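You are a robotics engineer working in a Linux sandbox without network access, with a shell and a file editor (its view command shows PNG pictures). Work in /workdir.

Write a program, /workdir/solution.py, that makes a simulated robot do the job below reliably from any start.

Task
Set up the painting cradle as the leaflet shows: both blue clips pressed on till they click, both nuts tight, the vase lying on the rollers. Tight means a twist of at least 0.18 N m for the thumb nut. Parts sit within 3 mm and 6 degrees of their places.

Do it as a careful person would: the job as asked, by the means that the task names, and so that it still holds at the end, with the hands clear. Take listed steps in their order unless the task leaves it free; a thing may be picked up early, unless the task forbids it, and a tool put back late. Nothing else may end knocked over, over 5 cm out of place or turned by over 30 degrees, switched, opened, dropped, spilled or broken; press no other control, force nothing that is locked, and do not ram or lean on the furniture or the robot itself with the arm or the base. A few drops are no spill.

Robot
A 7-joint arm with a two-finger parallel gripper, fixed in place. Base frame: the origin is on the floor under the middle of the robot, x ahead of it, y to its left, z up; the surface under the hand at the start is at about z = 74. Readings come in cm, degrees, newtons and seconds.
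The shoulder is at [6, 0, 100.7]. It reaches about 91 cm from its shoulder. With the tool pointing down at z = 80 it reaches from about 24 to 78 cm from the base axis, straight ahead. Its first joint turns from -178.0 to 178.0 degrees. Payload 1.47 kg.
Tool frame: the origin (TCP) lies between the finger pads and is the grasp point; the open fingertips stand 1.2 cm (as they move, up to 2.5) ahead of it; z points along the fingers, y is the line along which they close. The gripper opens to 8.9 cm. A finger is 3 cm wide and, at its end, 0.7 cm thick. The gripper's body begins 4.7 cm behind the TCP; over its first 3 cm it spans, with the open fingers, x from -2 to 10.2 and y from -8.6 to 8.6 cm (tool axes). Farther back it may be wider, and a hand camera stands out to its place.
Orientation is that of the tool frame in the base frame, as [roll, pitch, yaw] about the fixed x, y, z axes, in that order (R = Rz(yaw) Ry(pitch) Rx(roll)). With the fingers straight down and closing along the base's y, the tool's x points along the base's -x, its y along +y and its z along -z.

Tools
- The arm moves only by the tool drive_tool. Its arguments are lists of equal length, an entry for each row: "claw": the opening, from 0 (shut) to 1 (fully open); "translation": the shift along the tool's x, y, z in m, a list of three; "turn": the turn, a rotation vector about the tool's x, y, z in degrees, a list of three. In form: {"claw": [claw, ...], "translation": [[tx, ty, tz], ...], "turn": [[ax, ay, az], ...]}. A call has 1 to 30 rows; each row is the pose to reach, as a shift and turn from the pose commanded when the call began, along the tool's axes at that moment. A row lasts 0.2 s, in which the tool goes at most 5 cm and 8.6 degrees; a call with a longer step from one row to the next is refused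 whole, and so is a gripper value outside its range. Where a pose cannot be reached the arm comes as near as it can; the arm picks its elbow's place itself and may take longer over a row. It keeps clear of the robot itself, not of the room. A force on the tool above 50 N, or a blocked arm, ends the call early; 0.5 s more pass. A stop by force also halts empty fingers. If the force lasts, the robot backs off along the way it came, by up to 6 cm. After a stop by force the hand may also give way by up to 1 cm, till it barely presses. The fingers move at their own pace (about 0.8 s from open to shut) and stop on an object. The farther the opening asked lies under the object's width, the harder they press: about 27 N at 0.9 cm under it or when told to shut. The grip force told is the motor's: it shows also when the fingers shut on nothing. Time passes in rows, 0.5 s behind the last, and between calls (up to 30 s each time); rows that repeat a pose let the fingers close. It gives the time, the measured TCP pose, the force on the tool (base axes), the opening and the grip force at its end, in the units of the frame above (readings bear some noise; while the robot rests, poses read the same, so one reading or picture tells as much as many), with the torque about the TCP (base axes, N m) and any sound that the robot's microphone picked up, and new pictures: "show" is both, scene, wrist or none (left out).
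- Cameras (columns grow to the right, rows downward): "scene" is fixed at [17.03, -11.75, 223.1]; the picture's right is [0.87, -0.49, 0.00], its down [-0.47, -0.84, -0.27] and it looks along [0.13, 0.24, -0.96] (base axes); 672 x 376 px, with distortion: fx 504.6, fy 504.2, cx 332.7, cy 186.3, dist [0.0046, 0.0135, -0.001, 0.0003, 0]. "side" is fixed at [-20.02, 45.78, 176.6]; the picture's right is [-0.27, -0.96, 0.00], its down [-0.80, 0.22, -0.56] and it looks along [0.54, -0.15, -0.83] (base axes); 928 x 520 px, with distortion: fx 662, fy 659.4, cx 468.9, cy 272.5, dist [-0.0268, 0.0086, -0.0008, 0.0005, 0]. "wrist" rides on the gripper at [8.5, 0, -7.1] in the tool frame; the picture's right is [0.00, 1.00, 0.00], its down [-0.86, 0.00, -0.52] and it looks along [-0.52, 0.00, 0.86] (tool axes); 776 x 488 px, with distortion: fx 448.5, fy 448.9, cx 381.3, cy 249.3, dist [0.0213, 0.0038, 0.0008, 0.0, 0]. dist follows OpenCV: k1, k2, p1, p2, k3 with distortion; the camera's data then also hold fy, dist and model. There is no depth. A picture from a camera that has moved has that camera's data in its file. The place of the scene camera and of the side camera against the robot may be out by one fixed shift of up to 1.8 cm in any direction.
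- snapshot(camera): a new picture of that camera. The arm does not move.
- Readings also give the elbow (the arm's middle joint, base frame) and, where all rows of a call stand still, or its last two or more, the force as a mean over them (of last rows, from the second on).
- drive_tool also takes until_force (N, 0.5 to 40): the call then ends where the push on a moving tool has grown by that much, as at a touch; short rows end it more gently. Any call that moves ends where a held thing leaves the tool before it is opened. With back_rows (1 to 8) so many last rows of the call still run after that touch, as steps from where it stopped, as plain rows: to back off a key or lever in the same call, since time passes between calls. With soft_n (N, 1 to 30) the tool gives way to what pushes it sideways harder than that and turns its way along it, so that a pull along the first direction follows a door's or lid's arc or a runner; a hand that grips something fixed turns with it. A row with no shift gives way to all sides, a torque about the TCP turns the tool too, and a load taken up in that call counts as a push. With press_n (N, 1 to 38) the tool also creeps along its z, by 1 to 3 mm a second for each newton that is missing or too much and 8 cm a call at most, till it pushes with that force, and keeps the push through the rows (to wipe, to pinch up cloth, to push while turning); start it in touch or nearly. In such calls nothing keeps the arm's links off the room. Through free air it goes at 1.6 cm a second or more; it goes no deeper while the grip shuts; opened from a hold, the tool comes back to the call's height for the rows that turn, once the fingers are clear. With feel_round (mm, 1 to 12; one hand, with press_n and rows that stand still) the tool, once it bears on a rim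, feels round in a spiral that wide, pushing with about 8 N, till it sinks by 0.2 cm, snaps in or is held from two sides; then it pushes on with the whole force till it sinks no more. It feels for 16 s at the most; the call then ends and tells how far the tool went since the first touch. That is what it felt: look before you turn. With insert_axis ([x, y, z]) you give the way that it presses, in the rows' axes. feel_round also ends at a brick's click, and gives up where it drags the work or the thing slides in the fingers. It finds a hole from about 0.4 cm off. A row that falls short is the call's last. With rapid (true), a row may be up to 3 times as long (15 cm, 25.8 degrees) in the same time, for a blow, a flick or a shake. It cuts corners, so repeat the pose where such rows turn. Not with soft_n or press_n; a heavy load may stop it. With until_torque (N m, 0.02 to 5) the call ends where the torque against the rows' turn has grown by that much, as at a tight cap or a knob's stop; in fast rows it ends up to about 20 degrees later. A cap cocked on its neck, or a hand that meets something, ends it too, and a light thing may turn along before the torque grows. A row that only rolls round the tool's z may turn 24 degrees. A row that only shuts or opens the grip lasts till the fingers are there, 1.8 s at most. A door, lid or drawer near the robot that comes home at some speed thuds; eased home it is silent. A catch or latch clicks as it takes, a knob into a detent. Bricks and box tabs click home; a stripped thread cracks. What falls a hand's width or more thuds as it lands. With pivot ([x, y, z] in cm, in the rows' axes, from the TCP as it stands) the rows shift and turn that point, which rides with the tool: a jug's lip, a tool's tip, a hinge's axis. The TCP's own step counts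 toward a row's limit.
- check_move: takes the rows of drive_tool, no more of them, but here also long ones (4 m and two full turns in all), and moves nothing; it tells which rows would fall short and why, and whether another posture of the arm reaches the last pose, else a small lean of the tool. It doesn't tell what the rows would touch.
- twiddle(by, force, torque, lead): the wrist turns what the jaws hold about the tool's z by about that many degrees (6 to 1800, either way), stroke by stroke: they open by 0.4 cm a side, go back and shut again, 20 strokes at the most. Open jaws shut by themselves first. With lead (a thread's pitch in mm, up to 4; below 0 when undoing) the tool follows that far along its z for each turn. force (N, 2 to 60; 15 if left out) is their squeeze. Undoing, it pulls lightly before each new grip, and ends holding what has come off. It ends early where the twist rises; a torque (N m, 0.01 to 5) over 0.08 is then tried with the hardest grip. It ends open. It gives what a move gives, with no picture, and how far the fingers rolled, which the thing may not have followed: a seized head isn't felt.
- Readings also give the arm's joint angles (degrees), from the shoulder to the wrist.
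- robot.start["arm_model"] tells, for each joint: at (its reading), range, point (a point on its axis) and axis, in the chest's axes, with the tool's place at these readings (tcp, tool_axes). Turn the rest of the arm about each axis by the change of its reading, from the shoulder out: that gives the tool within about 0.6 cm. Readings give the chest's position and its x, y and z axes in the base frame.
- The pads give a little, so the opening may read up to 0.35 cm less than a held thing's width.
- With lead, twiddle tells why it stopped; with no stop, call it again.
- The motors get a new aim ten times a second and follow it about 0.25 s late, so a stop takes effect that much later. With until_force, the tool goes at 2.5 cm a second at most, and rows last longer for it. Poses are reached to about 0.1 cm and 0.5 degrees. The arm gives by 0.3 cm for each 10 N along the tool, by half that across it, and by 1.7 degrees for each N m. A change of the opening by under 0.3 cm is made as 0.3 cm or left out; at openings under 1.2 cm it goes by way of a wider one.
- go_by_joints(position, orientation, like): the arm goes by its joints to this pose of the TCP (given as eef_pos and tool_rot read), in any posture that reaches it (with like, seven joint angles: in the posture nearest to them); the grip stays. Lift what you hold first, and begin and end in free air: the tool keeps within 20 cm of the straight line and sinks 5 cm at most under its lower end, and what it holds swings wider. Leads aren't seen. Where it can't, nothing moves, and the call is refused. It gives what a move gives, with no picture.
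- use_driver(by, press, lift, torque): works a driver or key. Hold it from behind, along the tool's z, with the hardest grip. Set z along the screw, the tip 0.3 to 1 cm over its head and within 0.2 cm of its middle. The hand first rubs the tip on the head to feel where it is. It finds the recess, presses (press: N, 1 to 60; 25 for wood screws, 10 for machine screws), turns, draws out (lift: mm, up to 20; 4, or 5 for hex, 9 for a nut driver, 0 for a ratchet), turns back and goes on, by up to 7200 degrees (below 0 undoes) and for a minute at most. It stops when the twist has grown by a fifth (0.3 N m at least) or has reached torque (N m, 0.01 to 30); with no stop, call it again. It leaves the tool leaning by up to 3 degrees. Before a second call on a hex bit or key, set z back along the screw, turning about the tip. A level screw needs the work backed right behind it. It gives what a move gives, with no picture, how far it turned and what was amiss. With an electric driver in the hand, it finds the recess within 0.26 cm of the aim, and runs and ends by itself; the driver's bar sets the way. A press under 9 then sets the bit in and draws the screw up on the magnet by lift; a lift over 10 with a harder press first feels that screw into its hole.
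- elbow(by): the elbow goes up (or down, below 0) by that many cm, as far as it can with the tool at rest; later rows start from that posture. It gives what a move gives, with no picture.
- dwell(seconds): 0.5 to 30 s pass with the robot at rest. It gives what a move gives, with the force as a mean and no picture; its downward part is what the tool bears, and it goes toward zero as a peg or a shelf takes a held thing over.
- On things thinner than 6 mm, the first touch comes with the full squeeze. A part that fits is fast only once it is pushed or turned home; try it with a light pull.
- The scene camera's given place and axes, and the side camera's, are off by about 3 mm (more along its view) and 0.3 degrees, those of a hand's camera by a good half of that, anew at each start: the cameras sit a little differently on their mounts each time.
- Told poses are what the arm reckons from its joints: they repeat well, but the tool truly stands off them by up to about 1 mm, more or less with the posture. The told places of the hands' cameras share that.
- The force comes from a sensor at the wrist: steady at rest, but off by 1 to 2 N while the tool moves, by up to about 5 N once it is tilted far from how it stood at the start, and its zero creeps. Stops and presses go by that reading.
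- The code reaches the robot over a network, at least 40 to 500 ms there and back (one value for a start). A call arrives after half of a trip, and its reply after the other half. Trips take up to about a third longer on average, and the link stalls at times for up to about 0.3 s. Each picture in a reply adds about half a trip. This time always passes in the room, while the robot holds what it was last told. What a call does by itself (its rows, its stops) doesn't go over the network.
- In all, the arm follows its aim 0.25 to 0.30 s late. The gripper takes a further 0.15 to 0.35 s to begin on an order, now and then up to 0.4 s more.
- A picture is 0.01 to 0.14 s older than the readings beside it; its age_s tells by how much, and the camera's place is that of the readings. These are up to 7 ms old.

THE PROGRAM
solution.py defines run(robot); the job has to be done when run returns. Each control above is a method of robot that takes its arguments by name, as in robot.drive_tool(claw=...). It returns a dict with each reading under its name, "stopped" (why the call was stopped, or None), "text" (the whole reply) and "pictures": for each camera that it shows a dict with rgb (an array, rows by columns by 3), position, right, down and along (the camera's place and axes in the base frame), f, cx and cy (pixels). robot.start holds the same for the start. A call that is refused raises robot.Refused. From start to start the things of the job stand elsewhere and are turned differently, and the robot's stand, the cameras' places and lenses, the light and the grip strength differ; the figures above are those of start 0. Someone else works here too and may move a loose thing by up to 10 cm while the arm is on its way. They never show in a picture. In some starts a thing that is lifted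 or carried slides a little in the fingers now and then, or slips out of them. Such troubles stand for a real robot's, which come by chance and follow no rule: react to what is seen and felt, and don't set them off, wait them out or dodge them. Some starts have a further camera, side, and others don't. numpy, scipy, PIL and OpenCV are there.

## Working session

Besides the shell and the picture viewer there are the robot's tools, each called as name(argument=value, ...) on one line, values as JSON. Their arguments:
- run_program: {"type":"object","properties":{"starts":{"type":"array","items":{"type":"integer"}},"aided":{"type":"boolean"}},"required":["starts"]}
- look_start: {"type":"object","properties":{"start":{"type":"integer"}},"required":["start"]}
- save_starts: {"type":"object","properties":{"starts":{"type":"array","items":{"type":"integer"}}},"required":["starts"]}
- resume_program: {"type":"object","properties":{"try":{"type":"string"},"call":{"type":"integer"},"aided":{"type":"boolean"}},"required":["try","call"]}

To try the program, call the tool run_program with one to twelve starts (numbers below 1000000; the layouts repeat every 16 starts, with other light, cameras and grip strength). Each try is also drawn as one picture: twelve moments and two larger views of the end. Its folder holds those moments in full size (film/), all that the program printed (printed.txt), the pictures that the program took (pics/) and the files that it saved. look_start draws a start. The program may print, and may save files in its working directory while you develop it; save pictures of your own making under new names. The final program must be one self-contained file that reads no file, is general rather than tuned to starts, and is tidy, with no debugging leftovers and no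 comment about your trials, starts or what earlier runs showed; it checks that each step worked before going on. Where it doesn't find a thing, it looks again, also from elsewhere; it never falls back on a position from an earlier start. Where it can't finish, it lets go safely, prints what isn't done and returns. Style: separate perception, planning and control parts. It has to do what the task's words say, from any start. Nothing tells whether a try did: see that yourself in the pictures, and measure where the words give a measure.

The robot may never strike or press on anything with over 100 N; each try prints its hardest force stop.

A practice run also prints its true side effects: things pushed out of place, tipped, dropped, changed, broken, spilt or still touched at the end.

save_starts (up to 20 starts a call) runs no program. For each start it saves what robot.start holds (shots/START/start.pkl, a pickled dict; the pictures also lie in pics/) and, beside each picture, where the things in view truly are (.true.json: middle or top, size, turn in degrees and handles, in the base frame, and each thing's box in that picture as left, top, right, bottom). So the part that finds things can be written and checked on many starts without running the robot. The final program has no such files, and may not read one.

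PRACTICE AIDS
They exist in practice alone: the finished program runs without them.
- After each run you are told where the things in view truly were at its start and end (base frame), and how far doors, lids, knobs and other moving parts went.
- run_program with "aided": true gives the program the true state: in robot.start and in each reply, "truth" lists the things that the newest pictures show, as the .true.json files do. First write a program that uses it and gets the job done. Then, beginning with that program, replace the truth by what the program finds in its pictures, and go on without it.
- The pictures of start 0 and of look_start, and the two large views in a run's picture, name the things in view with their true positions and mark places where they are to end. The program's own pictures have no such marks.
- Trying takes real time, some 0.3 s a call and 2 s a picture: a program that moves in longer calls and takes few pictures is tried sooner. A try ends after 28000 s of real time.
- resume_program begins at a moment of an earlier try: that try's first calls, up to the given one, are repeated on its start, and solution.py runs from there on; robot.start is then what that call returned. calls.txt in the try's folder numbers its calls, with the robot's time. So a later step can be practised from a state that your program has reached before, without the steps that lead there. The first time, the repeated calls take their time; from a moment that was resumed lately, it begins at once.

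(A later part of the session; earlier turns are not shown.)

```bash
cd /workdir; cat src/50_planning.py
```

```text
# ======================================================================
# Planning: reach, grasps, routes
# ======================================================================

def excess(value, limit):
    return np.maximum(value - limit, 0.0)


def posture(poses):
    """How the arm takes tool poses with its elbow up.

    Returns the strain, which is infinite out of reach, and the places of wrist and elbow.
    """
    x, z = poses[..., :3, 0], poses[..., :3, 2]
    neck = poses[..., :3, 3] - WRIST_BACK * z - SHOULDER
    offset = ahead = unit(np.cross(z, np.cross(UP, neck)))
    side = np.cross(z, ahead)
    for _ in range(3):
        wrist = neck - WRIST_ASIDE * offset
        reach, out = norm(wrist, axis=-1), unit(wrist * [1, 1, 0])
        bend = np.arccos(np.clip((FOREARM ** 2 + reach ** 2 - UPPER_ARM ** 2) / (2 * FOREARM * reach), -1, 1))
        slope = (np.arcsin(wrist[..., 2] / reach) - bend)[..., None]
        fifth = out * np.cos(slope - FOREARM_KINK) + UP * np.sin(slope - FOREARM_KINK)
        along, across = dot(fifth, ahead), dot(fifth, side)
        swing = np.arctan(across * along / (along ** 2 + 0.05))[..., None]
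        offset = ahead * np.cos(swing) + side * np.sin(swing)
    roll = np.degrees(np.arccos(np.clip(dot(x, offset), -1, 1)))
    twist = np.abs(across) / np.sqrt(along ** 2 + 0.03)
    strain = 0.25 * excess(reach, 60) + 0.15 * excess(24, reach) + 0.002 * roll + 0.02 * excess(roll, 120) + twist ** 2
    within = (reach < 63.8) & (reach > 16) & (roll < 155) & (twist < 1.4)
    elbow = wrist - FOREARM * (out * np.cos(slope) + UP * np.sin(slope))
    return np.where(within, strain, np.inf), wrist + SHOULDER, elbow + SHOULDER


def hand_room(poses, opening, solids):
    """The least room that fingers and hand have at each pose, beyond what they need."""
    balls = hand_balls(opening)
    need = balls[:, 3] + np.where(balls[:, 3] < 0.7, 0.08, 0.6)
    return (solids.distance(apply(poses, balls[:, :3])) - need).min(axis=-1)


def arm_strain(poses, world):
    """The strain of each pose; infinite also where the forearm would meet something."""
    strain, wrist, elbow = posture(poses)
    links = np.stack([wrist + share * (elbow - wrist) for share in (0, 0.2, 0.4, 0.6)], axis=-2)
    solids = sum((thing.solids for thing in world.of(LEAFLET)), world.table.solids)
    if links[..., 2].min(initial=np.inf) < world.table.z + 23:
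        solids += world.solids(without=world.of(LEAFLET)).grown(3.5)
    return np.where(solids.distance(links).min(axis=-1) > 6.5, strain, np.inf)


def lean(pose):
    """How far the tool leans from straight down."""
    return np.degrees(np.arccos(np.clip(-pose[..., 2, 2], -1, 1)))


TILTS = (0, 5, 10, 15, 20, 25, 30, 35, 40, 45, 50, 55)
DIPS = (2.2, 1.15, 0.7, 0.45, 0.3)      # how far the fingers' lowest corner goes under the held point
BACK_OFF, CLEAR_LIFT, HOVER = 7.0, 3.0, 2.6
TRAVEL_HEIGHT, CARRY_STEP = 14.0, 1.6


def grasps(part, hold):
    """Poses of the tool in the part's frame, with what each costs, the cheapest first."""
    poses = equivalents(part.kind, part.pose) if part.kind.axis is not None else part.pose[None]
    pose = poses[np.argmin(np.abs(poses[:, 2, hold.across]) - 0.1 * poses[:, 2] @ [*hold.point, 1])]
    line = pose[:3, hold.across]
    if abs(line[2]) > 0.72:
        return np.zeros((0, 4, 4)), np.zeros(0)
    spot = frame(*apply(pose, hold.point), heading(line) - 90, roll=np.degrees(np.arcsin(line[2])))
    spot, found = inv(pose) @ spot @ HAND_DOWN, {}
    for tilt, sign, flip, dip in itertools.product(TILTS, (1, -1), (0, 180), DIPS):
        sin, cos = np.sin(np.radians(tilt)), np.cos(np.radians(tilt))
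        corner = 0.0 if dip > 1.5 else min(tilt / 25, 1.0)      # how much the pad's corner has to do
        bite = 1.5 if dip > 1.5 else (dip - 1.5 * (1 - corner) * sin) / (cos + corner * sin)
        if bite > 0.28:
            tool = spot @ frame(pitch=sign * tilt) @ frame(sign * corner * (1.5 - bite), yaw=flip)
            blind = dot(tool[:3, 0], np.subtract(hold.point, part.kind.middle) * [1, 1, 0]) < -1
            cost = hold.cost + 0.012 * tilt + 0.7 * (1.5 - bite) + 0.3 * blind
            found[sign * tilt, flip, dip] = cost, tool @ frame(z=bite - fingertip(hold.width))
    costs, tools = map(np.array, zip(*sorted(found.values(), key=lambda grasp: grasp[0])))
    palm = hand_balls(hold.width)[hand_balls(hold.width)[:, 3] > 1.0]
    free = (part.kind.solids.distance(apply(tools, palm[:, :3])) > palm[:, 3] + 0.2).all(axis=1)
    return tools[free], costs[free]


def end_costs(poses, most_lean, width, extras, rise, world):
    """What it costs to take or leave a part at each tool pose, and the best opening for it."""
    costs, chosen = np.where(lean(poses) <= most_lean, 0.0, np.inf), np.zeros(poses.shape[:-2])
    for way in (poses, poses @ frame(z=-BACK_OFF), shifted(poses, z=rise)):
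        left = np.isfinite(costs)
        costs[left] = np.maximum(costs[left], arm_strain(way[left], world))
    for failed in world.failed:
        alike = dot(poses[..., :3, :3], failed[:3, :3]).min(axis=-1) > np.cos(np.radians(20))
        costs += 1.0 * (alike & (norm(poses[..., :3, 3] - failed[:3, 3], axis=-1) < 2))
    left = np.isfinite(costs)
    if left.any():
        solids = world.obstacles().near(poses[left][0, :3, 3], 38)
        lifted = np.full(costs.shape, -1.0)
        lifted[left] = hand_room(poses[left], width, solids)
        left = lifted > 0
        costs[~left], poses = np.inf, poses[left]
    if left.any():
        lifted = np.min([hand_room(shifted(poses, z=z), width, solids) for z in (rise / 2, rise)], axis=0)
        openings, crowding = np.minimum(width + np.array(extras), FULL_OPENING), []
        for rank, opening in enumerate(openings):
            ways = [poses @ frame(z=fingertip(width) - fingertip(opening) - z) for z in (0, 2.5, 5, BACK_OFF)]
            room = np.min([lifted] + [hand_room(way, opening, solids) for way in ways], axis=0)
            crowding.append(np.where(room > 0, 0.3 * rank + 0.5 * excess(1.0, room), np.inf))
        costs[left] += np.min(crowding, axis=0)
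        chosen[left] = openings[np.argmin(crowding, axis=0)]
    return costs, chosen


@dataclass
class Transfer:
    """How to bring a part from where it lies to a goal."""
    cost: float
    part: Part
    source: np.ndarray      # the part's pose, among its equivalents
    goal: np.ndarray
    grasp: np.ndarray       # the tool in the part's frame
    width: float
    opening: float
    release: float
    lift: float             # how far it has to go straight up to be free
    step: Step = None       # None where the part is only moved about on the table
    towed: list = ()        # the things that slide along with it; it is not lifted then


def lift_needed(part, world):
    """How far a part has to go straight up: a little, or right off the stud that it hangs on."""
    tips = apply(world.base.pose, [(x, STUD_Y, STUD_TOP) for x in (-STUD_X, STUD_X)])
    if any(part.solids.hide(tip + 5 * UP, (tip - STUD_TOP * UP)[None])[0] for tip in tips):
        return max(CLEAR_LIFT, tips[0, 2] + HOVER - part.corners[:, 2].min())
    return CLEAR_LIFT


def plan_transfer(part, goal, world, step=None, most_cost=np.inf):
    """The best grasp that suits both the part's place and its goal, or None."""
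    sources, goals = equivalents(part.kind, part.pose), equivalents(part.kind, goal)
    rise, most_lean = (step.travel + HOVER, step.most_lean) if step else (CLEAR_LIFT, 75.0)
    world, lift, best = world.changed(gone=[part]), lift_needed(part, world), None
    for hold in part.kind.holds:
        if step and hold.across != 1:
            continue
        all_tools, all_costs = grasps(part, hold)
        for first in range(0, len(all_tools), 16):
            if all_costs[first] > most_cost:
                break
            tools, costs = all_tools[first:first + 16, None], all_costs[first:first + 16]
            starts, ends = sources @ tools, goals @ tools
            take, opening = end_costs(starts, 75.0, hold.width, (2.6, 1.4, 0.8), lift, world)
            take += 3 * np.abs(starts[..., 2, 1])
            usable = (costs + take.min(axis=1) < most_cost)[:, None]
            leave, release = end_costs(ends, np.where(usable, most_lean, -1), hold.width, (1.4, 0.6), rise, world)
            facing = dot(ends[..., :3, 0], unit((ends[..., :3, 3] - world.base.middle) * [1, 1, 0]))
            leave += 3 * np.abs(ends[..., 2, 1]) + (0.012 * lean(ends) + 0.2 * (1 - facing)) * bool(step)
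            costs = costs + take.min(axis=1) + leave.min(axis=1)
            if costs.min() < most_cost:
                g, most_cost = costs.argmin(), costs.min()
                i, j = take[g].argmin(), leave[g].argmin()
                best = Transfer(most_cost, part, sources[i], goals[j], tools[g, 0], hold.width,
                                opening[g, i], release[g, j], lift, step)
    return best


def free_places(world, part, stance, count=3):
    """Poses for a part in a stance on bare spots of the table in easy reach, the best first."""
    xs, ys = (np.arange(-half, half, 2.0) for half in world.table.half)
    spots, kind = apply(world.table.pose, box(xs, ys, [0.0])), part.kind
    radius = norm(spots[:, :2] - SHOULDER[:2], axis=1)
    size = np.abs(apply(stance, kind.corners - kind.middle)[:, :2]).max()
    room = world.solids().distance(spots + 0.5 * UP) - size
    tall = sum((thing.solids for thing in world.of(LEAFLET) + world.of(VASE)), NOTHING).distance(spots + 9 * UP)
    costs = 0.5 * norm(spots - part.middle, axis=1) + 8 * excess(6, room) + 4 * excess(14, tall) + 3 * excess(radius, 62)
    costs[~world.table.holds(spots, size + 5) | (radius < 32) | (room < 1.5)] = np.inf
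    turns = (0, 45, -45, 90, 180, 135, -135, -90)[:8 if stance is not AS_LAID_OUT else 1 if kind.axis == 2 else 4]
    for _ in range(count):
        if np.isfinite(costs.min()):
            spot = spots[costs.argmin()]
            costs[norm(spots - spot, axis=1) < 8] = np.inf
            yield [kind.resting(stance, spot, heading(spot - SHOULDER) + turn) for turn in turns]


def cheapest(part, places, world):
    """The best transfer of a part to any of some places, or None."""
    best = None
    for place in places:
        best = plan_transfer(part, place, world, most_cost=best.cost if best else np.inf) or best
    return best


def plan_setting_down(transfer, pose, world):
    """Turns a transfer whose part is held at this pose into one to a bare spot."""
    part = Part(transfer.part.kind, pose)
    for stance in part.kind.stances:
        for places in free_places(world, part, stance, 6):
            goals = np.concatenate([equivalents(part.kind, place) for place in places])
            ends = goals @ transfer.grasp
            costs, releases = end_costs(ends, 75.0, transfer.width, (1.4, 0.6), CLEAR_LIFT, world)
            best = np.argmin(costs + 3 * np.abs(ends[:, 2, 1]))
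            if np.isfinite(costs[best]):
                return replace(transfer, goal=goals[best], release=releases[best], step=None, towed=())
    raise Trouble(f"no bare spot for the {part.kind.name}")


def plan_regrasp(part, step, world):
    """Brings a part to a spot from where it can go to its place, or at least into a handier stance."""
    if not plan_transfer(part, part.pose, world):
        return None
    goal = world.base.pose @ step.place
    staged = [Part(part.kind, place) for places in free_places(world, part, AS_LAID_OUT) for place in places]
    handy = [new.pose for new in staged if plan_transfer(new, goal, world.changed([part], [new]), step)]
    others = (places for stance in part.kind.stances[1:] for places in free_places(world, part, stance))
    for places in itertools.chain([handy], others) if handy else ():
        if transfer := cheapest(part, places, world):
            return transfer
    return None


def plan_removal(part, world, keep_off=()):
    """Takes a part that is in the way to a bare spot, well away from some poses."""
    for stance in part.kind.stances:
        for places in free_places(world, part, stance, 5):
            if all(gap(places[0], pose) > 15 for pose in keep_off) and (transfer := cheapest(part, places, world)):
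                return transfer
    return None


def plan_tow(cheek, step, world):
    """Slides the cheeks' holder a little, by one cheek, to where the hand gets at them all."""
    group = [thing for thing in world.of(CHEEK_TRAY) + world.of(CHEEK) if gap(thing.pose, cheek.pose) < 7]
    if len(group) < 3 or any(thing.tilt_from(AS_LAID_OUT) > 5 for thing in group):
        return None
    others = world.changed(gone=group).solids()
    for length, angle in itertools.product((2.5, 4.0), range(0, 360, 30)):
        shift = frame(yaw=angle)[:3, 0] * length
        moved = [Part(thing.kind, shifted(thing.pose, *shift)) for thing in group]
        skin = np.vstack([apply(thing.pose, thing.kind.skin) for thing in moved])
        after = world.changed(group, moved)
        if (others.distance(skin).min() > 0.5 and world.table.holds(skin, 1.0).all()
                and all(plan_transfer(thing, world.base.pose @ step.place, after, step) for thing in after.of(CHEEK))):
            empty = world.changed(gone=[thing for thing in group if thing is not cheek])
            transfer = plan_transfer(cheek, world.base.pose @ step.place, world, step)
            if np.isfinite(arm_strain(shifted(transfer.source @ transfer.grasp, *shift), empty)):
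                return replace(transfer, goal=shifted(transfer.source, *shift), step=None, release=transfer.opening,
                               towed=[thing for thing in group if thing is not cheek])
    return None


@dataclass
class Shove:
    """A level push with the shut fingers."""
    part: Part
    start: np.ndarray       # of the tool
    shift: np.ndarray


def plan_shove(part, world):
    """Pushes a part that cannot be gripped where it lies into the open and into easy reach."""
    others, skin = world.changed(gone=[part]), apply(part.pose, part.kind.skin)
    things, obstacles, choices = others.solids() + BOARD.at(world.base.pose), others.obstacles(), []
    for length, angle in itertools.product((3.0, 6.0, 10.0), range(0, 360, 15)):
        shift = frame(yaw=angle)[:3, 0] * length
        rooms = things.distance(skin + np.linspace(0, 1, 8)[:, None, None] * shift).min(axis=1)
        radius = norm((part.middle + shift - SHOULDER)[:2])
        if rooms.min() > min(rooms[0], 0) - 0.2 and world.table.holds(part.middle + shift, 6):
            choices.append((0.15 * length - min(rooms[-1], 5) + 0.4 * excess(abs(radius - 46), 14), shift))
    balls, here = hand_balls(0), polar(frame(*part.middle) @ HAND_DOWN)
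    tools = np.array([from_polar(*here[:3], 0, tilt, roll) for tilt in (0, 20, 40) for roll in range(-135, 136, 15)])
    tools[:, :2, 3] -= fingertip(0) * tools[:, :2, 2]
    lowest = (apply(tools, balls[:, :3])[..., 2] - balls[:, 3]).min(axis=1)
    tools[:, 2, 3] += max(skin[:, 2].min() + 0.35, part.middle[2] - 0.6) - lowest
    for _, shift in sorted(choices, key=lambda choice: choice[0]):
        starts = tools.copy()
        while (close := hand_room(starts, 0, part.solids) < 0.4).any():
            starts[close, :3, 3] -= 0.4 * unit(shift)
        way = np.array([shifted(starts, *offset) for offset in (*np.linspace(0, shift, 5), 2 * UP, 5 * UP)])
        costs = arm_strain(way, world).max(axis=0) + np.abs(starts[:, :3, 0] @ unit(shift)) + 0.02 * lean(starts)
        costs[(hand_room(way, 0, obstacles).min(axis=0) < 0) | (hand_room(way[-2:], 0, part.solids).min(axis=0) < 0)] = np.inf
        if np.isfinite(costs.min()):
            return Shove(part, starts[costs.argmin()], shift + 0.6 * unit(shift))
    return None


def plan_step(step, world):
    """The next move towards a step: of its part to its place, or one that prepares for that; or None."""
    board = BOARD.at(world.base.pose)
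    strays = [thing for thing in world.things
              if thing.kind.holds and board.distance(thing.middle * [1, 1, 0] + world.base.pose[2, 3] * UP) < 0.5]
    for stray in strays:
        if stray.kind is not step.kind and (transfer := plan_removal(stray, world)):
            return transfer
    goal = world.base.pose @ step.place
    parts = [stray for stray in strays if stray.kind is step.kind] or world.of(step.kind)
    direct = [transfer for part in parts if (transfer := plan_transfer(part, goal, world, step))]
    if direct:
        best = min(direct, key=lambda transfer: transfer.cost)
        stuck = step.kind is CHEEK and len(direct) < len(parts)
        return stuck and plan_tow(best.part, step, world) or best
    for part in parts:
        if transfer := plan_regrasp(part, step, world):
            return transfer
    for part, other in itertools.product(parts, world.things):
        if other.kind.holds and other is not part and min(gap(other.pose, part.pose), gap(other.pose, goal)) < 22:
            cleared = world.changed(gone=[other])
            if plan_transfer(part, goal, cleared, step) or plan_regrasp(part, step, cleared):
                if transfer := plan_removal(other, world, [part.pose, goal]):
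                    return transfer
    for part in parts + strays:
        if (part in strays or not plan_transfer(part, part.pose, world) or part.tilt_from(AS_LAID_OUT) > 10) and (
                shove := plan_shove(part, world)):
            return shove
    return None


def polar(pose):
    """A tool pose as bearing, radius, height, its lean (two numbers) and its roll."""
    arm = pose[:3, 3] - SHOULDER
    local = inv(frame(yaw=heading(arm)) @ HAND_DOWN) @ pose
    tilt = unit(np.cross(UP, local[:3, 2])) * lean(pose)
    roll = heading((inv(nudge([0, 0, 0, *tilt])) @ local)[:3, 0])
    return np.array([heading(arm), norm(arm[:2]), pose[2, 3], tilt[0], tilt[1], roll])


def from_polar(bearing, radius, z, tilt_x=0.0, tilt_y=0.0, roll=0.0):
    place = frame(*SHOULDER[:2], z, bearing) @ frame(radius)
    return place @ HAND_DOWN @ nudge([0, 0, 0, tilt_x, tilt_y, 0]) @ frame(yaw=roll)


def sweep(start, end, step=3.0):
    """Poses between two polar ones, each a row apart."""
    change = end - start
    length = norm([np.radians(change[0]) * max(start[1], end[1]), change[1], change[2]])
    turn = abs(change[0] - change[5]) + norm(change[3:5]) + 0.3 * abs(change[5])
    count = int(np.ceil(max(length / step, turn / 7.5, 1e-6)))
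    return [from_polar(*(start + change * k / count)) for k in range(1, count + 1)]


class Passage:
    """What the tool, with its load, has to keep clear of between two poses.

    load is the held part in the tool's frame, and roll tells roughly how far the wrist is wound up.
    """

    def __init__(self, start, end, opening, world, load, roll):
        self.ends, self.opening, self.world = np.array([start, end]), opening, world
        self.first, self.last = polar(start), polar(end)
        self.first[5] = roll + wrap(self.first[5] - roll)
        self.solids = world.obstacles()
        self.skin = apply(load.pose, load.kind.skin) if load else np.zeros((1, 3))
        self.spare = np.minimum(self.room(self.ends) - 0.3, [[0.1], [1.6 if load else 0.1]])

    def room(self, poses):
        """The room that the hand has at each pose, and that of the load."""
        return np.array([hand_room(poses, self.opening, self.solids),
                         self.solids.distance(apply(poses, self.skin)).min(axis=-1)])

    def lack(self, poses):
        """How much more room each pose should have; less is asked for near the ends."""
        away = norm(poses[:, None, :2, 3] - self.ends[:, :2, 3], axis=2)
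        wanted = np.minimum((self.spare[:, None] + 0.15 * away).min(axis=2), [[1.8], [HOVER]])
        return (wanted - self.room(poses)).max(axis=0)


def high_route(passage):
    """Up, across and down."""
    first, last, world, ends = passage.first, passage.last, passage.world, passage.ends
    cramped = not np.isfinite(arm_strain(ends[0], world))

    @lru_cache(maxsize=None)
    def leg(a, b):
        poses = np.array(sweep(np.array(a), np.array(b)))
        reached = np.isfinite(arm_strain(poses, world))
        if not reached[reached.argmax() if cramped else 0:].all() and not (cramped and a == tuple(first)):
            return None
        return list(poses) if (passage.lack(poses) <= 0).all() else None

    def over(end, height, radius, square):
        """The via above one end, with the leg between the two."""
        for aside in (0, 3, -3, 7, -7):
            via = (end[0] + aside, np.clip(end[1], 30, radius), max(end[2], height), end[3] * (not square), *end[4:])
            if way := leg(tuple(end), via) if end is first else leg(via, tuple(end)):
                return via, way
        return None

    lowest = min(apply(ends, np.r_[passage.skin, [[0, 0, 2.5]]])[..., 2].min(axis=1) - ends[:, 2, 3])
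    floor = world.table.z - lowest + TRAVEL_HEIGHT
    choices = itertools.product(floor + np.arange(0, 44, 3), (99, 66, 58, 50, 42), (False, True))
    for choice in sorted(choices, key=lambda c: c[0] - 0.25 * min(c[1], 70) + 2 * c[2]):
        if (up := over(first, *choice)) and (down := over(last, *choice)) and (across := leg(up[0], down[0])):
            return up[1] + up[1][-1:] + across + across[-1:] + down[1]
    raise Trouble("no free way for the arm")


def low_route(passage):
    """A way for a load that stays just above what it passes, over bare table where it can; or None."""
    world, (start, end) = passage.world, passage.ends
    line = np.array([start] + sweep(passage.first, passage.last, CARRY_STEP))
    share = np.linspace(0, 1, len(line))[:, None]
    aside = np.cross(UP, end[:3, 3] - start[:3, 3]) * np.sin(np.pi * share)
    best, least = None, np.inf
    for bulge in (0, 0.12, -0.12, 0.25, -0.25, 0.4, -0.4):
        poses = line.copy()
        poses[:, :3, 3] += bulge * aside
        poses[1:-1, 2, 3] += world.table.z + CLEAR_LIFT - apply(poses[1:-1], passage.skin)[..., 2].min(axis=1)
        tight = np.arange(len(poses))
        while len(tight := tight[(passage.lack(poses[tight]) > 0) & (poses[tight, 2, 3] < world.table.z + 45)]):
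            poses[tight, 2, 3] += 0.7
        apart = excess(np.abs(share - share.T) * (len(poses) - 1), 1)
        poses[:, 2, 3] = (poses[:, 2, 3] - CARRY_STEP * apart).max(axis=1)
        load = apply(poses, passage.skin)
        ground = load.mean(axis=1) * [1, 1, 0] + UP * (world.table.z + 0.5)
        risk = load[..., 2].min(axis=1) - world.table.z + 20 * ~world.table.holds(ground, 6)
        risk += 3 * excess(3, BOARD.at(world.base.pose).distance(ground))
        cost = (risk[1:] + 2) @ (norm(np.diff(poses[:, :3, 3], axis=0), axis=1) + 0.1)
        if cost < least and np.isfinite(arm_strain(poses, world)).all() and (passage.lack(poses) <= 0).all():
            best, least = poses, cost
    if best is None:
        return None
    return [pose for a, b in itertools.pairwise([start, *best, end]) for pose in straight(a, b, 2.4, 8.0)]


def plan_route(start, end, opening, world, load=None, roll=0.0):
    """A load goes low, so that it has not far to fall, if all else on the table is accounted for."""
    passage = Passage(start, end, opening, world, load, roll)
    return load and len(world.missing()) <= 1 and low_route(passage) or high_route(passage)


def plan_look(world, mount, target, distance, roll=0.0, slant=0.0, side=0.0):
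    """A free tool pose whose camera sees the target from a distance.

    It comes as near as it can to the wanted roll of the hand, the slant of the view, and
    the side that the camera looks from, counted from the robot's side.
    """
    bearing, poses, costs = heading(target - SHOULDER), [], []
    for far, turn, tip, around in itertools.product((1, 1.25, 1.5), (0, 30, -30, 60, -60), (0, 15, -15, 30, 45),
                                                    (0, 40, -40, 80, -80)):
        aim = frame(*target, bearing + side + around) @ frame(pitch=-slant - tip) @ frame(yaw=-side - around)
        poses.append(aim @ frame(z=far * distance, yaw=-90 - roll - turn, roll=180) @ inv(mount))
        costs.append(4 * (far - 1) + 0.015 * abs(turn) + 0.03 * abs(tip) + 0.005 * abs(around))
    poses = np.array(poses)
    costs += arm_strain(poses, world) + np.where(hand_room(poses, FULL_OPENING, world.obstacles()) > 3, 0, np.inf)
    if not np.isfinite(costs.min()):
        raise Trouble("no place to look from")
    return poses[costs.argmin()]


def plan_press(clip, world):
    """The tool's pose at which the tips of the shut fingers touch the middle of a clip's top."""
    top = shifted(equivalents(CLIP, clip.pose), z=CLIP.corners[:, 2].max() + fingertip(0)) @ HAND_DOWN
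    return top[np.argmin(arm_strain(top, world))]
```

```bash
cd /workdir; cat src/70_job.py
```

```text
# ======================================================================
# The job: taking, fitting and fastening
# ======================================================================

SQUARED = (0.3, 0.3, 1e-4, 1e-4, 1e-4, 1e-4)
TRIES = 12
THREAD_PITCH, THREAD_TURNS, NUT_TORQUE = 1.0, 6, 0.3


class Job:
    def __init__(self, robot):
        self.arm = Arm(robot)
        self.camera = Camera(self.arm)
        self.scout = Scout(self.arm, self.camera)
        self.steps = leaflet_steps()
        self.transfer = None    # what is being done with the part in the hand

    @property
    def world(self):
        return self.scout.world

    # ---- taking a part

    def sight(self, part, slack, share):
        """A fresh fit of the part that is to be taken. Trouble if it shows less than a share as well as before."""
        others = self.world.screens(without=[self.transfer.part])
        seen = refit(part, [self.camera.view()], others, slack)
        shows = seen.score > max(share * part.score, 0.25)
        if self.transfer.part.confirmed and not (shows and norm(seen.middle - part.middle) > 0.5):
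            return part
        if not shows:
            raise Trouble(f"the {part.kind.name} does not show where it was")
        return seen

    def take(self, transfer):
        arm, world, part, kind = self.arm, self.world, transfer.part, transfer.part.kind
        arm.opening = transfer.opening
        arm.go(transfer.source @ transfer.grasp @ frame(z=-BACK_OFF), world)
        hover = arm.aim
        try:
            seen = self.sight(Part(kind, transfer.source, part.score), 0.6, 0.65)
            grasp = seen.pose @ transfer.grasp
            arm.move(grasp @ frame(z=-BACK_OFF + 1))
            if arm.probe(grasp, 8) and not arm.is_at(grasp, 0.35):
                raise Trouble(f"the fingers met something on the way to the {kind.name}")
            if kind is not VASE and norm(self.sight(seen, 0.4, 0.55).middle - seen.middle) > 0.4:
                raise Trouble(f"the {kind.name} has moved")
            arm.close_on(transfer.width)
        except Trouble:
            world.lose(part)
            world.failed += [transfer.source @ transfer.grasp] * part.confirmed
            arm.open(transfer.opening)
            arm.move(hover, 1.5)
            raise
        world.things.remove(part)
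        gripped = Part(kind, arm.pose @ inv(transfer.grasp))
        miss = seen.middle - gripped.middle
        gripped = Part(kind, shifted(gripped.pose, *miss - arm.pose[:3, 1] * (miss @ arm.pose[:3, 1])))
        if kind is not VASE and not part.confirmed:
            gripped = refit(gripped, [self.camera.view()], world.screens(), 0.3, SQUARED)
        arm.load = Part(kind, inv(arm.pose) @ gripped.pose, part.score)

    def lift(self, transfer):
        arm = self.arm
        grasp = arm.aim
        if arm.probe(shifted(grasp, z=transfer.lift), 15, 0.5):
            arm.move(grasp, 1.0)
            self.world.lost.append(Part(arm.load.kind, arm.pose @ arm.load.pose))
            self.world.failed.append(grasp)
            self.let_go(transfer.opening)
            raise Trouble(f"the {transfer.part.kind.name} is caught on something")

    # ---- putting it down

    def let_go(self, opening):
        self.arm.open(opening)
        self.arm.move(self.arm.aim @ frame(z=-BACK_OFF), 1.5)

    def tow(self, transfer):
        arm, world = self.arm, self.world
        shift = transfer.goal[:3, 3] - transfer.source[:3, 3]
        arm.probe(shifted(arm.aim, *shift), 12)
        shift = (arm.pose @ arm.load.pose - transfer.source)[:2, 3]
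        world.things = world.changed(transfer.towed, [Part(thing.kind, shifted(thing.pose, *shift), thing.score)
                                                      for thing in transfer.towed + [transfer.part]]).things
        self.let_go(transfer.release)

    def shove(self, shove):
        arm, world = self.arm, self.world
        arm.open(0)
        arm.go(shifted(shove.start, z=5), world)
        world.lose(shove.part)
        if not arm.probe(shove.start, 6):
            arm.probe(shifted(shove.start, *shove.shift), 10)
            world.lost[-1] = Part(shove.part.kind, shifted(shove.part.pose, *(arm.pose - shove.start)[:2, 3]))
            arm.move(shifted(arm.aim, *-unit(shove.shift)), 0.5)
        arm.move(shifted(arm.aim, z=6), 1.5)

    def set_down(self, transfer):
        arm = self.arm
        tool = transfer.goal @ inv(arm.load.pose)
        arm.go(shifted(tool, z=CLEAR_LIFT), self.world)
        arm.probe(shifted(tool, z=-0.6), 5, 0.2)
        self.world.things.append(Part(arm.load.kind, transfer.goal, arm.load.score))
        self.let_go(transfer.release)

    def sight_base(self):
        """The base as a fresh picture past the load shows it. Trouble if it has moved much."""
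        arm, world = self.arm, self.world
        blockers = world.screens(without=[world.base]) + arm.load.solids.at(arm.pose).grown(0.1)
        base = refit(world.base, [self.camera.view()], blockers, 0.5)
        if base.shown < 100:
            return world.base
        if base.score < LEAST_SCORE or gap(base.pose, world.base.pose) > 0.8:
            world.base.score = 0.0
            raise Trouble("the base does not show where it was")
        return base

    def insert(self, step, seat):
        """Lowers the load into its guides; tells whether it is well inside them."""
        arm, kind = self.arm, step.kind
        arm.move(shifted(seat, z=step.travel + HOVER))
        arm.probe(shifted(seat, z=-0.6), 4 if kind is VASE else 8)
        if arm.pose[2, 3] - seat[2, 3] > (0.8 if kind is NUT else 0.3) and kind is not VASE:
            arm.feel_in(9 if kind in (NUT, CLIP) else 18, 3)
        return arm.pose[2, 3] - seat[2, 3] < min(step.travel - 0.2, 1.0)

    def put(self, transfer):
        arm, world, step, kind = self.arm, self.world, transfer.step, transfer.part.kind
        place, snaps = inv(world.base.pose) @ transfer.goal, arm.snaps
        arm.go(shifted(transfer.goal @ inv(arm.load.pose), z=step.travel + HOVER), world)
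        for base in (world.base, self.sight_base()):
            seat = base.pose @ place @ inv(arm.load.pose)
            if self.insert(step, seat) or arm.snaps > snaps:
                break
            arm.move(shifted(seat, z=step.travel + HOVER), 1.0)
        else:
            raise Trouble(f"the {kind.name} does not go into its place")
        if kind is CLIP and arm.snaps == snaps:
            arm.probe(shifted(seat, z=-1.2), 35, 0.1)
        fast = self.tighten() if kind is NUT else arm.snaps > snaps
        world.done.append(step)
        if kind not in (CLIP, NUT):
            self.let_go(transfer.release)
            return self.scout.check(step)
        try:
            self.let_go(transfer.release)
            if not (fast or kind is CLIP and (fast := self.press(world.fitted(step)))):
                raise Trouble(f"the {kind.name} is not fast")
        finally:
            if not fast:
                world.done.remove(step)
                world.lost.append(world.fitted(step))

    # ---- fastening

    def press(self, clip):
        """Presses on a clip with the tips of the shut fingers; tells whether it snapped."""
        arm, touch, snaps = self.arm, plan_press(clip, self.world), self.arm.snaps
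        arm.open(0)
        arm.go(shifted(touch, z=3), self.world)
        arm.probe(shifted(touch, z=-0.5), 6)
        arm.probe(shifted(arm.aim, z=-1.6), 30, 0.1)
        if arm.snaps == snaps:
            arm.move(shifted(touch, z=0.6), 0.5)
            arm.feel_in(36, 2)
        arm.move(shifted(touch, z=5), 1.0)
        return arm.snaps > snaps

    def tighten(self):
        """Runs a nut down its stud; tells whether it came tight. One that binds early is undone."""
        arm, rolled = self.arm, 0.0
        while rolled < 2 * 360 * THREAD_TURNS:
            rolled += max(arm.twiddle(1080, lead=THREAD_PITCH, torque=NUT_TORQUE), 100)
            if "twist" in (arm.stopped or ""):
                if rolled > 0.75 * 360 * THREAD_TURNS:
                    return True
                arm.twiddle(-min(rolled + 360, 1800), lead=-THREAD_PITCH)
                break
        return False

    # ---- the steps

    def carry_out(self, transfer):
        self.transfer = transfer
        self.take(transfer)
        if transfer.towed:
            return self.tow(transfer)
        self.lift(transfer)
        if transfer.step:
            self.put(transfer)
        else:
            self.set_down(transfer)

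    def empty_hand(self):
        """After a trouble: puts down what the hand still holds, or notes where it lost it."""
        arm = self.arm
        if arm.load and arm.grip:
            self.set_down(plan_setting_down(self.transfer, arm.pose @ arm.load.pose, self.world))
        elif arm.load:
            self.world.lost.append(Part(arm.load.kind, arm.pose @ arm.load.pose))
            arm.open(self.transfer.release)
            arm.move(shifted(arm.aim, z=5))

    def advance(self, step):
        """Does the next thing that a step needs."""
        world = self.world
        self.empty_hand()
        self.scout.account_for(step.kind)
        for part in world.of(step.kind):
            if step.kind not in (CLIP, NUT) and part.sits_as(world.fitted(step)):
                world.things.remove(part)
                return world.done.append(step)
        move = plan_step(step, world)
        if move is None:
            for part in world.of(step.kind):
                world.failed.append(frame(*part.middle))
                world.lose(part)
            raise Trouble(f"the hand does not get at the {step.kind.name}")
        return self.shove(move) if isinstance(move, Shove) else self.carry_out(move)

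    def undone(self):
        return [step for step in self.steps if not self.world or step not in self.world.done]

    def assemble(self):
        tries = Counter()
        while self.undone():
            step = self.undone()[0]
            tries[step] += 1
            if tries[step] > TRIES:
                raise Trouble(f"the {step.kind.name} could not be fitted")
            try:
                self.advance(step)
            except Trouble as trouble:
                print(f"{step.kind.name}: {trouble}")

    def withdraw(self):
        """Leaves the hand empty and well above everything."""
        for _ in range(3):
            try:
                self.empty_hand()
                bearing, radius = polar(self.arm.aim)[:2]
                return self.arm.go(from_polar(bearing, np.clip(radius, 35, 50), self.world.table.z + 34), self.world)
            except Trouble as trouble:
                print(f"withdrawing: {trouble}")


def run(robot):
    job = Job(robot)
    try:
        job.scout.survey()
        job.assemble()
    except (Trouble, Missing) as trouble:
        print(f"Stopped: {trouble}")
    if job.transfer:
        job.withdraw()
    left = [step.kind.name for step in job.undone()]
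    print(f"Not done: {', '.join(left)}" if left else "The cradle is set up.")
```

```bash
cd /workdir; cat src/60_control.py src/65_scout.py src/45_fallen.py
```

```text
# ======================================================================
# Control: the arm and its camera
# ======================================================================

SQUEEZE = 0.9


class Slipped(Trouble):
    """The held part has left the fingers."""


class Arm:
    """Moves the tool through poses in the base frame and keeps the newest readings."""

    def __init__(self, robot):
        self.robot, self.opening = robot, FULL_OPENING
        self.grip = None        # the width of what the fingers hold
        self.load = None        # the part that they took, in the tool's frame
        self.snaps = 0          # how many have been heard
        self.read(robot.start)

    def call(self, control, **arguments):
        try:
            reply = getattr(self.robot, control)(**arguments)
        except self.robot.Refused as refusal:
            raise Trouble(f"the robot refused: {refusal}") from refusal
        self.snaps += any(line.startswith("heard") and "snap" in line for line in reply["text"].splitlines())
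        return reply

    def read(self, reply, aim=None):
        """Takes in a reply. Rows count from the commanded pose, which the readings scatter about."""
        roll, pitch, yaw = reply["tool_rot"]
        self.pose = frame(*reply["eef_pos"], yaw, pitch, roll)
        self.width, self.stopped = reply["gripper_width"], reply["stopped"]
        self.joints, self.elbow = reply["joint angles"], np.array(reply["elbow"])
        on_aim = aim is not None and not self.stopped and self.is_at(aim, 0.2)
        self.aim = aim @ nudge(0.3 * difference(aim, self.pose)) if on_aim else self.pose

    def is_at(self, pose, tolerance):
        miss = difference(self.pose, pose)
        return norm(miss[:3]) < tolerance and norm(miss[3:]) < 4 * tolerance

    def drive(self, poses, **options):
        rows = np.array([difference(self.aim, pose) for pose in poses])
        reply = self.call("drive_tool", claw=[float(np.clip(self.opening / FULL_OPENING, 0, 1))] * len(rows),
                          translation=(rows[:, :3] / 100).tolist(), turn=rows[:, 3:].tolist(), **options)
        self.read(reply, None if "press_n" in options else poses[-1])
        if self.grip and (self.width < self.grip - 0.55 or "left the tool" in (self.stopped or "")):
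            self.grip = None
            raise Slipped("the part has left the fingers")

    def follow(self, poses):
        """Goes through free air. If something stops it, it goes back a little the way it came."""
        way = [self.aim, *poses]
        for chunk in np.array_split(np.array(poses + poses[-1:]), len(poses) // 26 + 1):
            self.drive(chunk)
            if not self.stopped and not self.is_at(chunk[-1], 0.25):
                self.drive(straight(self.aim, chunk[-1])[:30])
            if self.stopped or not self.is_at(chunk[-1], 1.0):
                reason = self.stopped or "out of reach"
                here = np.argmin([norm(difference(self.pose, pose)) for pose in way])
                self.drive(straight(self.aim, way[max(here - 3, 0)], 2.0)[:30])
                raise Trouble(f"the arm did not get there ({reason})")

    def move(self, pose, step=3.0):
        self.follow(straight(self.aim, pose, step))

    def go(self, pose, world):
        """Goes to a pose by a way that keeps clear of all that is known, and keeps the elbow up."""
        opening = self.grip or max(self.width, self.opening)
        self.follow(plan_route(self.aim, pose, opening, world, self.load, self.joints[6]))
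        self.raise_elbow()

    def raise_elbow(self):
        if self.elbow[2] < posture(self.pose)[2][2] - 4:
            self.read(self.call("elbow", by=30), self.aim)

    def probe(self, pose, force, step=0.3):
        """Goes towards a pose till it meets a force; tells whether it did."""
        step = max(step, norm(pose[:3, 3] - self.aim[:3, 3]) / 28)
        self.drive(straight(self.aim, pose, step), until_force=force)
        return bool(self.stopped)

    def feel_in(self, force, width):
        """Presses straight down and feels round, width millimetres wide, for the way in."""
        self.drive([self.aim] * 3, press_n=force, feel_round=width, insert_axis=(-UP @ self.aim[:3, :3]).tolist())

    def open(self, opening):
        self.opening, self.grip, self.load = min(opening, FULL_OPENING), None, None
        self.drive([self.aim])

    def close_on(self, width):
        self.open(width - SQUEEZE)
        if abs(self.width - width) > 0.45:
            raise Trouble("the fingers did not close on the part")
        self.grip = width

    def twiddle(self, by, **options):
        """Turns what is between the fingers; tells how far they rolled."""
        reply = self.call("twiddle", by=by, **options)
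        self.read(reply)
        self.opening, self.grip, self.load = self.width, None, None
        return abs(reply["fingers rolled"])


class Camera:
    """The hand's camera, with what has been learnt of its light and its mount."""

    def __init__(self, arm):
        self.arm, self.light, self.error = arm, Light(), np.zeros(6)
        self.mount = inv(arm.pose) @ View(arm.robot.start["pictures"]["wrist"], self.light).told

    def picture(self):
        return self.arm.call("snapshot", camera="wrist")["pictures"]["wrist"]

    def view(self, picture=None):
        blind = finger_solids(round(self.arm.width, 1)).grown(0.15).at(self.arm.pose)
        return View(picture or self.picture(), self.light, self.error, blind)


# ======================================================================
# The job: looking about
# ======================================================================

OVERVIEW = (38.0, 125.0, 0.0, 45.0, 0.0)
TABLE_SPOTS = [(-42, -10), (-42, 12), (-20, 12), (-20, -12), (0, -12), (20, -12), (20, 12), (42, 12), (42, -10)]


class Missing(Exception):
    """A thing cannot be found, however the camera looks for it."""


class Scout:
    """Takes the camera about and keeps the world up to date."""

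    def __init__(self, arm, camera):
        self.arm, self.camera, self.world = arm, camera, None

    def look(self, wishes):
        """Views from as many of the wanted places as the arm gets to; see plan_look."""
        views = []
        for wish in wishes:
            try:
                self.arm.opening = FULL_OPENING
                self.arm.go(plan_look(self.world, self.camera.mount, **wish), self.world)
                views.append(self.camera.view())
            except Trouble as trouble:
                print(f"a view is left out: {trouble}")
        if len(views) < 2:
            raise Trouble("the camera does not get to see enough")
        return views

    def look_round(self, target, distance=28, slant=35):
        return self.look(dict(target=target, distance=distance, roll=roll, slant=slant * (roll != 0), side=180 - roll)
                         for roll in (115, 42, 0, -42, -115))

    def scan(self, distance, **wishes):
        return self.look(dict(target=apply(self.world.table.pose, [x, y, 0]), distance=distance, **wishes)
                         for x, y in TABLE_SPOTS)

    def overview(self):
        """Finds the table and the leaflet from high above, near the robot."""
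        arm, camera = self.arm, self.camera
        arm.move(shifted(arm.pose, z=max(118 - arm.pose[2, 3], 0.1)))
        start = polar(arm.aim)
        start[5] = arm.joints[6] + wrap(start[5] - arm.joints[6])
        arm.follow(sweep(start, np.r_[start[0], OVERVIEW]))
        arm.raise_elbow()
        picture = camera.picture()
        camera.light = measure_light(picture)
        views = [camera.view(picture)]
        for aside in (0, -30, 30, 0):
            middle = find_table(views, TABLE_HEIGHT).pose[:3, 3]
            arm.follow(sweep(polar(arm.aim), np.r_[heading(middle - SHOULDER) + aside, OVERVIEW]))
            views.append(camera.view())
        self.world = World(find_table(views, TABLE_HEIGHT))
        self.world.things += find(LEAFLET, 1, views, self.world)
        return views

    def find_base(self, views):
        """Finds the base, measures it from close by and learns the camera's error from that."""
        world = self.world
        for attempt in range(3):
            found = find(BASE, 1, views, replace(world, base=None, done=[]))
            if found:
                world.base, = found
                close = self.look_round(apply(world.base.pose, [0, 0, BASE_TOP]), 30, 25)
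                blockers = world.solids(without=[world.base])
                self.camera.error, world.base = calibrate(world.base, close, blockers)
                if refit(world.base, close, blockers, 0.2).score > GOOD_SCORE:
                    return close
            views = self.scan(50, slant=15 * attempt)
        raise Missing("the cradle's base is nowhere to be seen")

    def survey(self):
        views = self.overview()
        close, world = self.find_base(views), self.world
        for view in views:
            view.pose = view.told @ nudge(self.camera.error)
        views += self.scan(44)
        world.table = find_table(views, world.base.pose[2, 3])
        world.things = [refit(leaflet, views + close, NOTHING) for leaflet in world.things]
        take_stock(world, views)
        if world.missing():
            take_stock(world, views + self.scan(36, slant=25))

    def look_for(self, kind, spot, last=None):
        """Looks round a spot for a part in any pose, and sees how the things near it stand now."""
        world, spot = self.world, np.r_[spot[:2], self.world.table.z + 1.5]
        views = self.look_round(spot)
        review(world, views)
        take_stock(world, views, (CHEEK_TRAY, ROLLER_TRAY))
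        return find_fallen(kind, views, world, spot, last), views

    def sightings(self, kind, last):
        """Looks for a part where it was last, then wherever its colour shows, then from other sides."""
        world = self.world
        if last:
            part, views = self.look_for(kind, last.middle, last)
            yield part
            for spot in itertools.islice(colour_spots(kind, views, world), 2):
                yield self.look_for(kind, spot)[0]
        for wishes in (dict(slant=20), dict(slant=30, roll=90, side=90)):
            views = self.scan(36, **wishes)
            for spot in itertools.islice(colour_spots(kind, views, world), 3):
                yield self.look_for(kind, spot)[0]
            yield from find(kind, 1, views, world)

    def search(self, kind, last=None):
        """Finds a missing part. A weak sighting, or one that has misled before, counts only if none is better."""
        best, most = None, -np.inf
        for part in filter(None, self.sightings(kind, last)):
            doubts = sum(norm(pose[:3, 3] - part.middle) < 3 for pose in self.world.failed)
            if (merit := certainty(part) + 0.2 * part.confirmed - 0.15 * doubts) > most:
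                best, most = part, merit
            if most > 0.07:
                break
        if not best:
            raise Missing(f"the {kind.name} is nowhere to be seen")
        self.world.things.append(best)

    def account_for(self, kind):
        """Finds what has gone missing, and makes sure that a part of this kind is at hand."""
        world = self.world
        if world.base.score < LEAST_SCORE:
            self.find_base(self.look_round(world.base.middle, 40, 25))
        for _ in range(4):
            if world.lost:
                if world.lost[0].kind.holds and world.lost[0].kind in world.missing():
                    self.search(world.lost[0].kind, world.lost[0])
                world.lost.pop(0)
        if not world.of(kind):
            self.search(kind)

    def inspect(self, steps, views):
        """Sees whether the parts of these steps sit in their places. One that is seen not to is loose again."""
        world = self.world
        base = refit(world.base, views, world.screens(without=[world.base]), 0.5)
        world.base = base if base.score > GOOD_SCORE else world.base
        for step in steps:
            meant = world.fitted(step)
            seen = fit_in_place(meant, views, world.screens(without=[step]))
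            if certainty(seen) > 0 and not seen.sits_as(meant):
                world.done.remove(step)
                world.things.append(replace(seen, confirmed=True))
            elif seen.score < LEAST_SCORE and seen.shown > 100:
                world.done.remove(step)
                world.lost.append(meant)

    def check(self, step):
        """After a part is let go: a glance, and a close look from all sides if that leaves a doubt.

        The rollers and the vase always get the close look, as nothing centres them lengthwise.
        """
        world, meant = self.world, self.world.fitted(step)
        if step.kind not in (ROLLER, VASE):
            seen = refit(meant, [self.camera.view()], world.screens(without=[step]), 0.5)
            if seen.score > GOOD_SCORE and seen.miss(meant) < 0.3:
                return
        self.inspect([step], self.look_round(meant.middle))


# ======================================================================
# Perception: a part that lies in any pose
# ======================================================================

VOXEL, FACINGS, HIGHEST_FOOT = 0.4, 16, 9.2
FALLEN_RADIUS = 10.5


def certainty(part):
    """By how much a fit's score passes what a false one reaches. Steel shows weakly, and shadows pass for black."""
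    return part.score - {PILLAR: 0.42, NUT: 0.64}.get(part.kind, GOOD_SCORE)


def orientations(kind):
    """Turns that cover the ways a part can lie, finely enough for its size."""
    half = np.ptp(kind.tipped_edges.start, axis=0) / 2
    lever = norm(half)

    def steps(radius, last):
        return np.arange(0, last + 1, 90 / np.ceil(max(1.7 * radius, 3)))

    if kind.axis is not None:
        tilts = [(pitch, 0) for pitch in steps(lever, 90 if kind in (ROLLER, PILLAR) else 180)]
    elif kind is REST:
        tilts = itertools.product(steps(0.7 * lever, 35), (0, 30, -30, 60, -60, 90))
    else:
        tilts = [(pitch, roll) for pitch in steps(0.85 * lever, 90)
                 for roll in steps(norm(half[1:]) * np.cos(np.radians(pitch)), 359 * (pitch < 89))]
    return [frame(yaw=yaw, pitch=pitch, roll=roll) for pitch, roll in tilts for yaw in steps(1.15 * lever, 359)]


def edge_evidence(view, colour):
    """For each way that an edge may face: how well each pixel suits the outline of a thing of this colour."""
    smooth = cv2.GaussianBlur(view.rgb, (0, 0), 1.0)
    dx, dy = cv2.Sobel(smooth, -1, 1, 0, scale=0.3), cv2.Sobel(smooth, -1, 0, 1, scale=0.3)
    grid = np.stack(np.meshgrid(*map(np.arange, view.size)), axis=-1)
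    for angle in np.arange(FACINGS) * 2 * np.pi / FACINGS:
        x, y = np.cos(angle), np.sin(angle)
        slope = excess(norm(dx * x + dy * y, axis=2) - 1.2 * norm(dy * x - dx * y, axis=2), 0)
        inside, outside = (sample(view.likeness(colour), grid + side * np.array([x, y])) for side in (-3, 3))
        merit = slope / (slope + 5 + 0.05 * smooth.mean(axis=2)) * inside * (1 - 0.6 * outside)
        merit = cv2.GaussianBlur(np.minimum(merit / 0.25, 1).astype(np.float32), (0, 0), 1.2)
        yield sum(cv2.dilate(merit, disc(radius)) for radius in (3, 6, 9)) / 3


def outline_votes(kind, views, world, centre, radius):
    """For each way that a part may be turned, the place near a centre where the views suit it best."""
    edges = kind.tipped_edges
    lengths = norm(edges.end - edges.start, axis=1)
    marks = np.interp(np.arange(0.2, lengths.sum(), 0.45), np.r_[0, np.cumsum(lengths)], np.arange(len(lengths) + 1))
    which, share = marks.astype(int), marks[:, None] % 1
    points = edges.start[which] * (1 - share) + edges.end[which] * share - kind.middle
    along, left, right = unit(edges.end - edges.start)[which], edges.left[which], edges.right[which]
    convex = dot(np.cross(left, right), along) > 0
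    skin = (kind.skin - kind.middle)[np.linspace(0, len(kind.skin) - 1, 30).astype(int)]

    size = norm(kind.corners - kind.middle, axis=1).max() + VOXEL
    across = np.arange(-radius - size, radius + size, VOXEL)
    heights = np.arange(-VOXEL, HIGHEST_FOOT + 2 * size + VOXEL, VOXEL)
    voxels = np.stack(np.meshgrid(heights, across, across, indexing="ij")[::-1], axis=-1).reshape(-1, len(across), 3)
    voxels += [*centre[:2], world.table.z]
    strides = len(across) ** np.arange(3)
    taken = (world.screens().near(centre, radius + size + 8).distance(voxels).ravel() < -0.3) * np.int16(250)
    votes = []
    for view in views:
        pixels = view.project(voxels)
        shown = view.frames(pixels) & (sample(view.open_area(NOTHING), pixels) > 0.5)
        votes.append([np.where(shown, 100 * sample(evidence, pixels), 30).astype(np.uint8).ravel()
                      for evidence in edge_evidence(view, kind.colour)])

    voxels, count = voxels.reshape(-1, 3), int(HIGHEST_FOOT / VOXEL) * strides[2]
    outside = (norm(voxels[:count, :2] - centre[:2], axis=1) > radius) * np.int16(20000)
    for turn in orientations(kind):
        first = int(round(1 - apply(turn, kind.corners - kind.middle)[:, 2].min() / VOXEL)) * strides[2]
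        total, offsets = -outside, first + np.round(apply(turn, points) / VOXEL).astype(int) @ strides
        for view, facings in zip(views, votes):
            to_camera = view.pose[:3, :3].T @ turn[:3, :3]
            eye = (view.eye - centre) @ turn[:3, :3] - points
            rim = np.flatnonzero(convex & ((dot(left, eye) > 0) != (dot(right, eye) > 0)))
            rim = rim[np.linspace(0, len(rim) - 1, 20).astype(int)]
            normals = np.cross(along[rim], eye[rim]) * np.sign(dot(left, eye))[rim, None] @ to_camera.T
            for offset, facing in zip(offsets[rim], np.round(heading(normals.T) * FACINGS / 360).astype(int)):
                votes_here = facings[facing % FACINGS][max(offset, 0):][:count]
                total[:len(votes_here)] += votes_here
        for offset in first + np.round(apply(turn, skin) / VOXEL).astype(int) @ strides:
            taken_here = taken[max(offset, 0):][:count]
            total[:len(taken_here)] -= taken_here
        best = total.argmax()
        yield Part(kind, frame(*voxels[first + best]) @ turn @ frame(*-kind.middle), total[best] / (2000 * len(views)))


def levelled(part, views, blockers):
    """The part set exactly into the stance that it nearly has, if it has one."""
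    for stance in part.kind.stances:
        if part.tilt_from(stance) < 4:
            ups = equivalents(part.kind, stance)[:, 2, :3] @ part.pose[:3, :3].T
            turn = np.degrees(np.cross(ups[ups[:, 2].argmax()], UP))
            pose = frame(*part.middle) @ nudge([0, 0, 0, *turn]) @ shifted(part.pose, *-part.middle)
            level = refit(Part(part.kind, pose), views, blockers, 0.3, ANY_HEIGHT)
            return level if level.score > part.score - 0.06 else part
    return part


def hollow_shows(part, views, z, radius, rim):
    """How much darker than its rim the middle of a round part's end is; 0 if no view faces that end."""
    out, shares = part.pose[:3, 2] * np.sign(z - part.kind.middle[2]), []
    rings = apply(part.pose, np.array([circle(radius, z), circle(rim, z)]))
    for view in views:
        if unit(view.eye - rings[0, 0]) @ out > 0.35 and view.sees(rings[1]).all():
            inner, outer = np.median(sample(view.rgb.mean(axis=2), view.project(rings)), axis=1)
            shares.append(1 - (inner + 1) / (outer + 1))
    return np.median(shares) - 0.2 if shares else 0.0


def right_way_round(part, views, blockers):
    """The part or its mirror image, where their outlines are alike: a hollow or the vase's neck tells."""
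    mirrors = {VASE: (4.55, lambda vase: refit(Part(GLASS, vase.pose), views, blockers, 0.2, [0.03] * 6).score),
               NUT: (1.5, lambda nut: hollow_shows(nut, views, 0.0, 0.12, 0.8)),
               CUP: (4.8, lambda cup: hollow_shows(cup, views, 4.8, 1.1, 1.71))}
    if part.kind not in mirrors:
        return part
    length, evidence = mirrors[part.kind]
    mirrored = refit(Part(part.kind, part.pose @ frame(z=length, roll=180)), views, blockers, 0.3, FREE)
    return max(part, mirrored, key=evidence)


def find_fallen(kind, views, world, centre, last=None):
    """A part of this kind that lies near a centre, in whatever pose or still as it was last; or None."""
    votes = sorted(outline_votes(kind, views, world, centre, FALLEN_RADIUS), key=lambda part: -part.score)
    tries = [next(part for part in votes if part.pose[2, 2] > 0.999)]
    for part in votes[:300]:
        if len(tries) < 14 and all(part.miss(other) > 0.8 or part.pose[2, :3] @ other.pose[2, :3] < 0 for other in tries):
            tries.append(part)
    blockers, ground = world.screens(), world.changed(gone=world.of(LEAFLET)).obstacles()
    fits = [refit(refit(part, views, blockers, 0.7, FREE), views, blockers, 0.3, FREE) for part in tries]
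    stood = [Part(kind, frame(*part.middle, heading(part.pose[:3, 0])) @ frame(*-kind.middle))
             for part in sorted(fits, key=lambda part: -part.score)[:2]]
    fits += [refit(part, views, blockers, 0.7, ANY_HEIGHT) for part in tries[:1] + stood]
    fits = [right_way_round(part, views, blockers) for part in fits if certainty(part) > -0.05]
    if last and (same := refit(last, views, blockers, 0.5)).score > 0.8 * last.score:
        fits.append(replace(same, confirmed=True))

    def rests(part):
        skin = apply(part.pose, kind.skin)
        return ground.distance(skin).min() < 0.5 and (blockers + world.table.solids).distance(skin).min() > -0.55

    good = [part for part in fits if (part.confirmed or certainty(part) > 0) and rests(part)]
    if not good:
        return None
    best = max(good, key=lambda part: part.score + 0.15 * np.log(part.shown) + 0.1 * part.confirmed
               + 0.05 * (part.pose[2, 2] > 0.99))
    return best if best.confirmed else levelled(best, views, blockers)


def colour_spots(kind, views, world):
    """Spots on the table where the views show a kind's colour; first those that nothing known explains."""
    cells, plan = colour_map(kind.colour, 1.5, views, world.table, world.solids(world.parts(world.of(LEAFLET))))
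    known = world.solids() + BOARD.at(world.base.pose)
    twins = sum((part.solids for part in world.parts() if part.kind is kind), NOTHING)
    merit = cv2.GaussianBlur(plan * np.where(known.distance(cells) < 1, 0.4, 1), (0, 0), 0.9 / CELL)
    merit *= world.table.holds(cells, 1.5) & (twins.distance(cells) > 2)
    while merit.max() > 0.08:
        spot = cells[np.unravel_index(merit.argmax(), merit.shape)]
        merit[norm(cells - spot, axis=2) < 10] = 0
        yield spot
```

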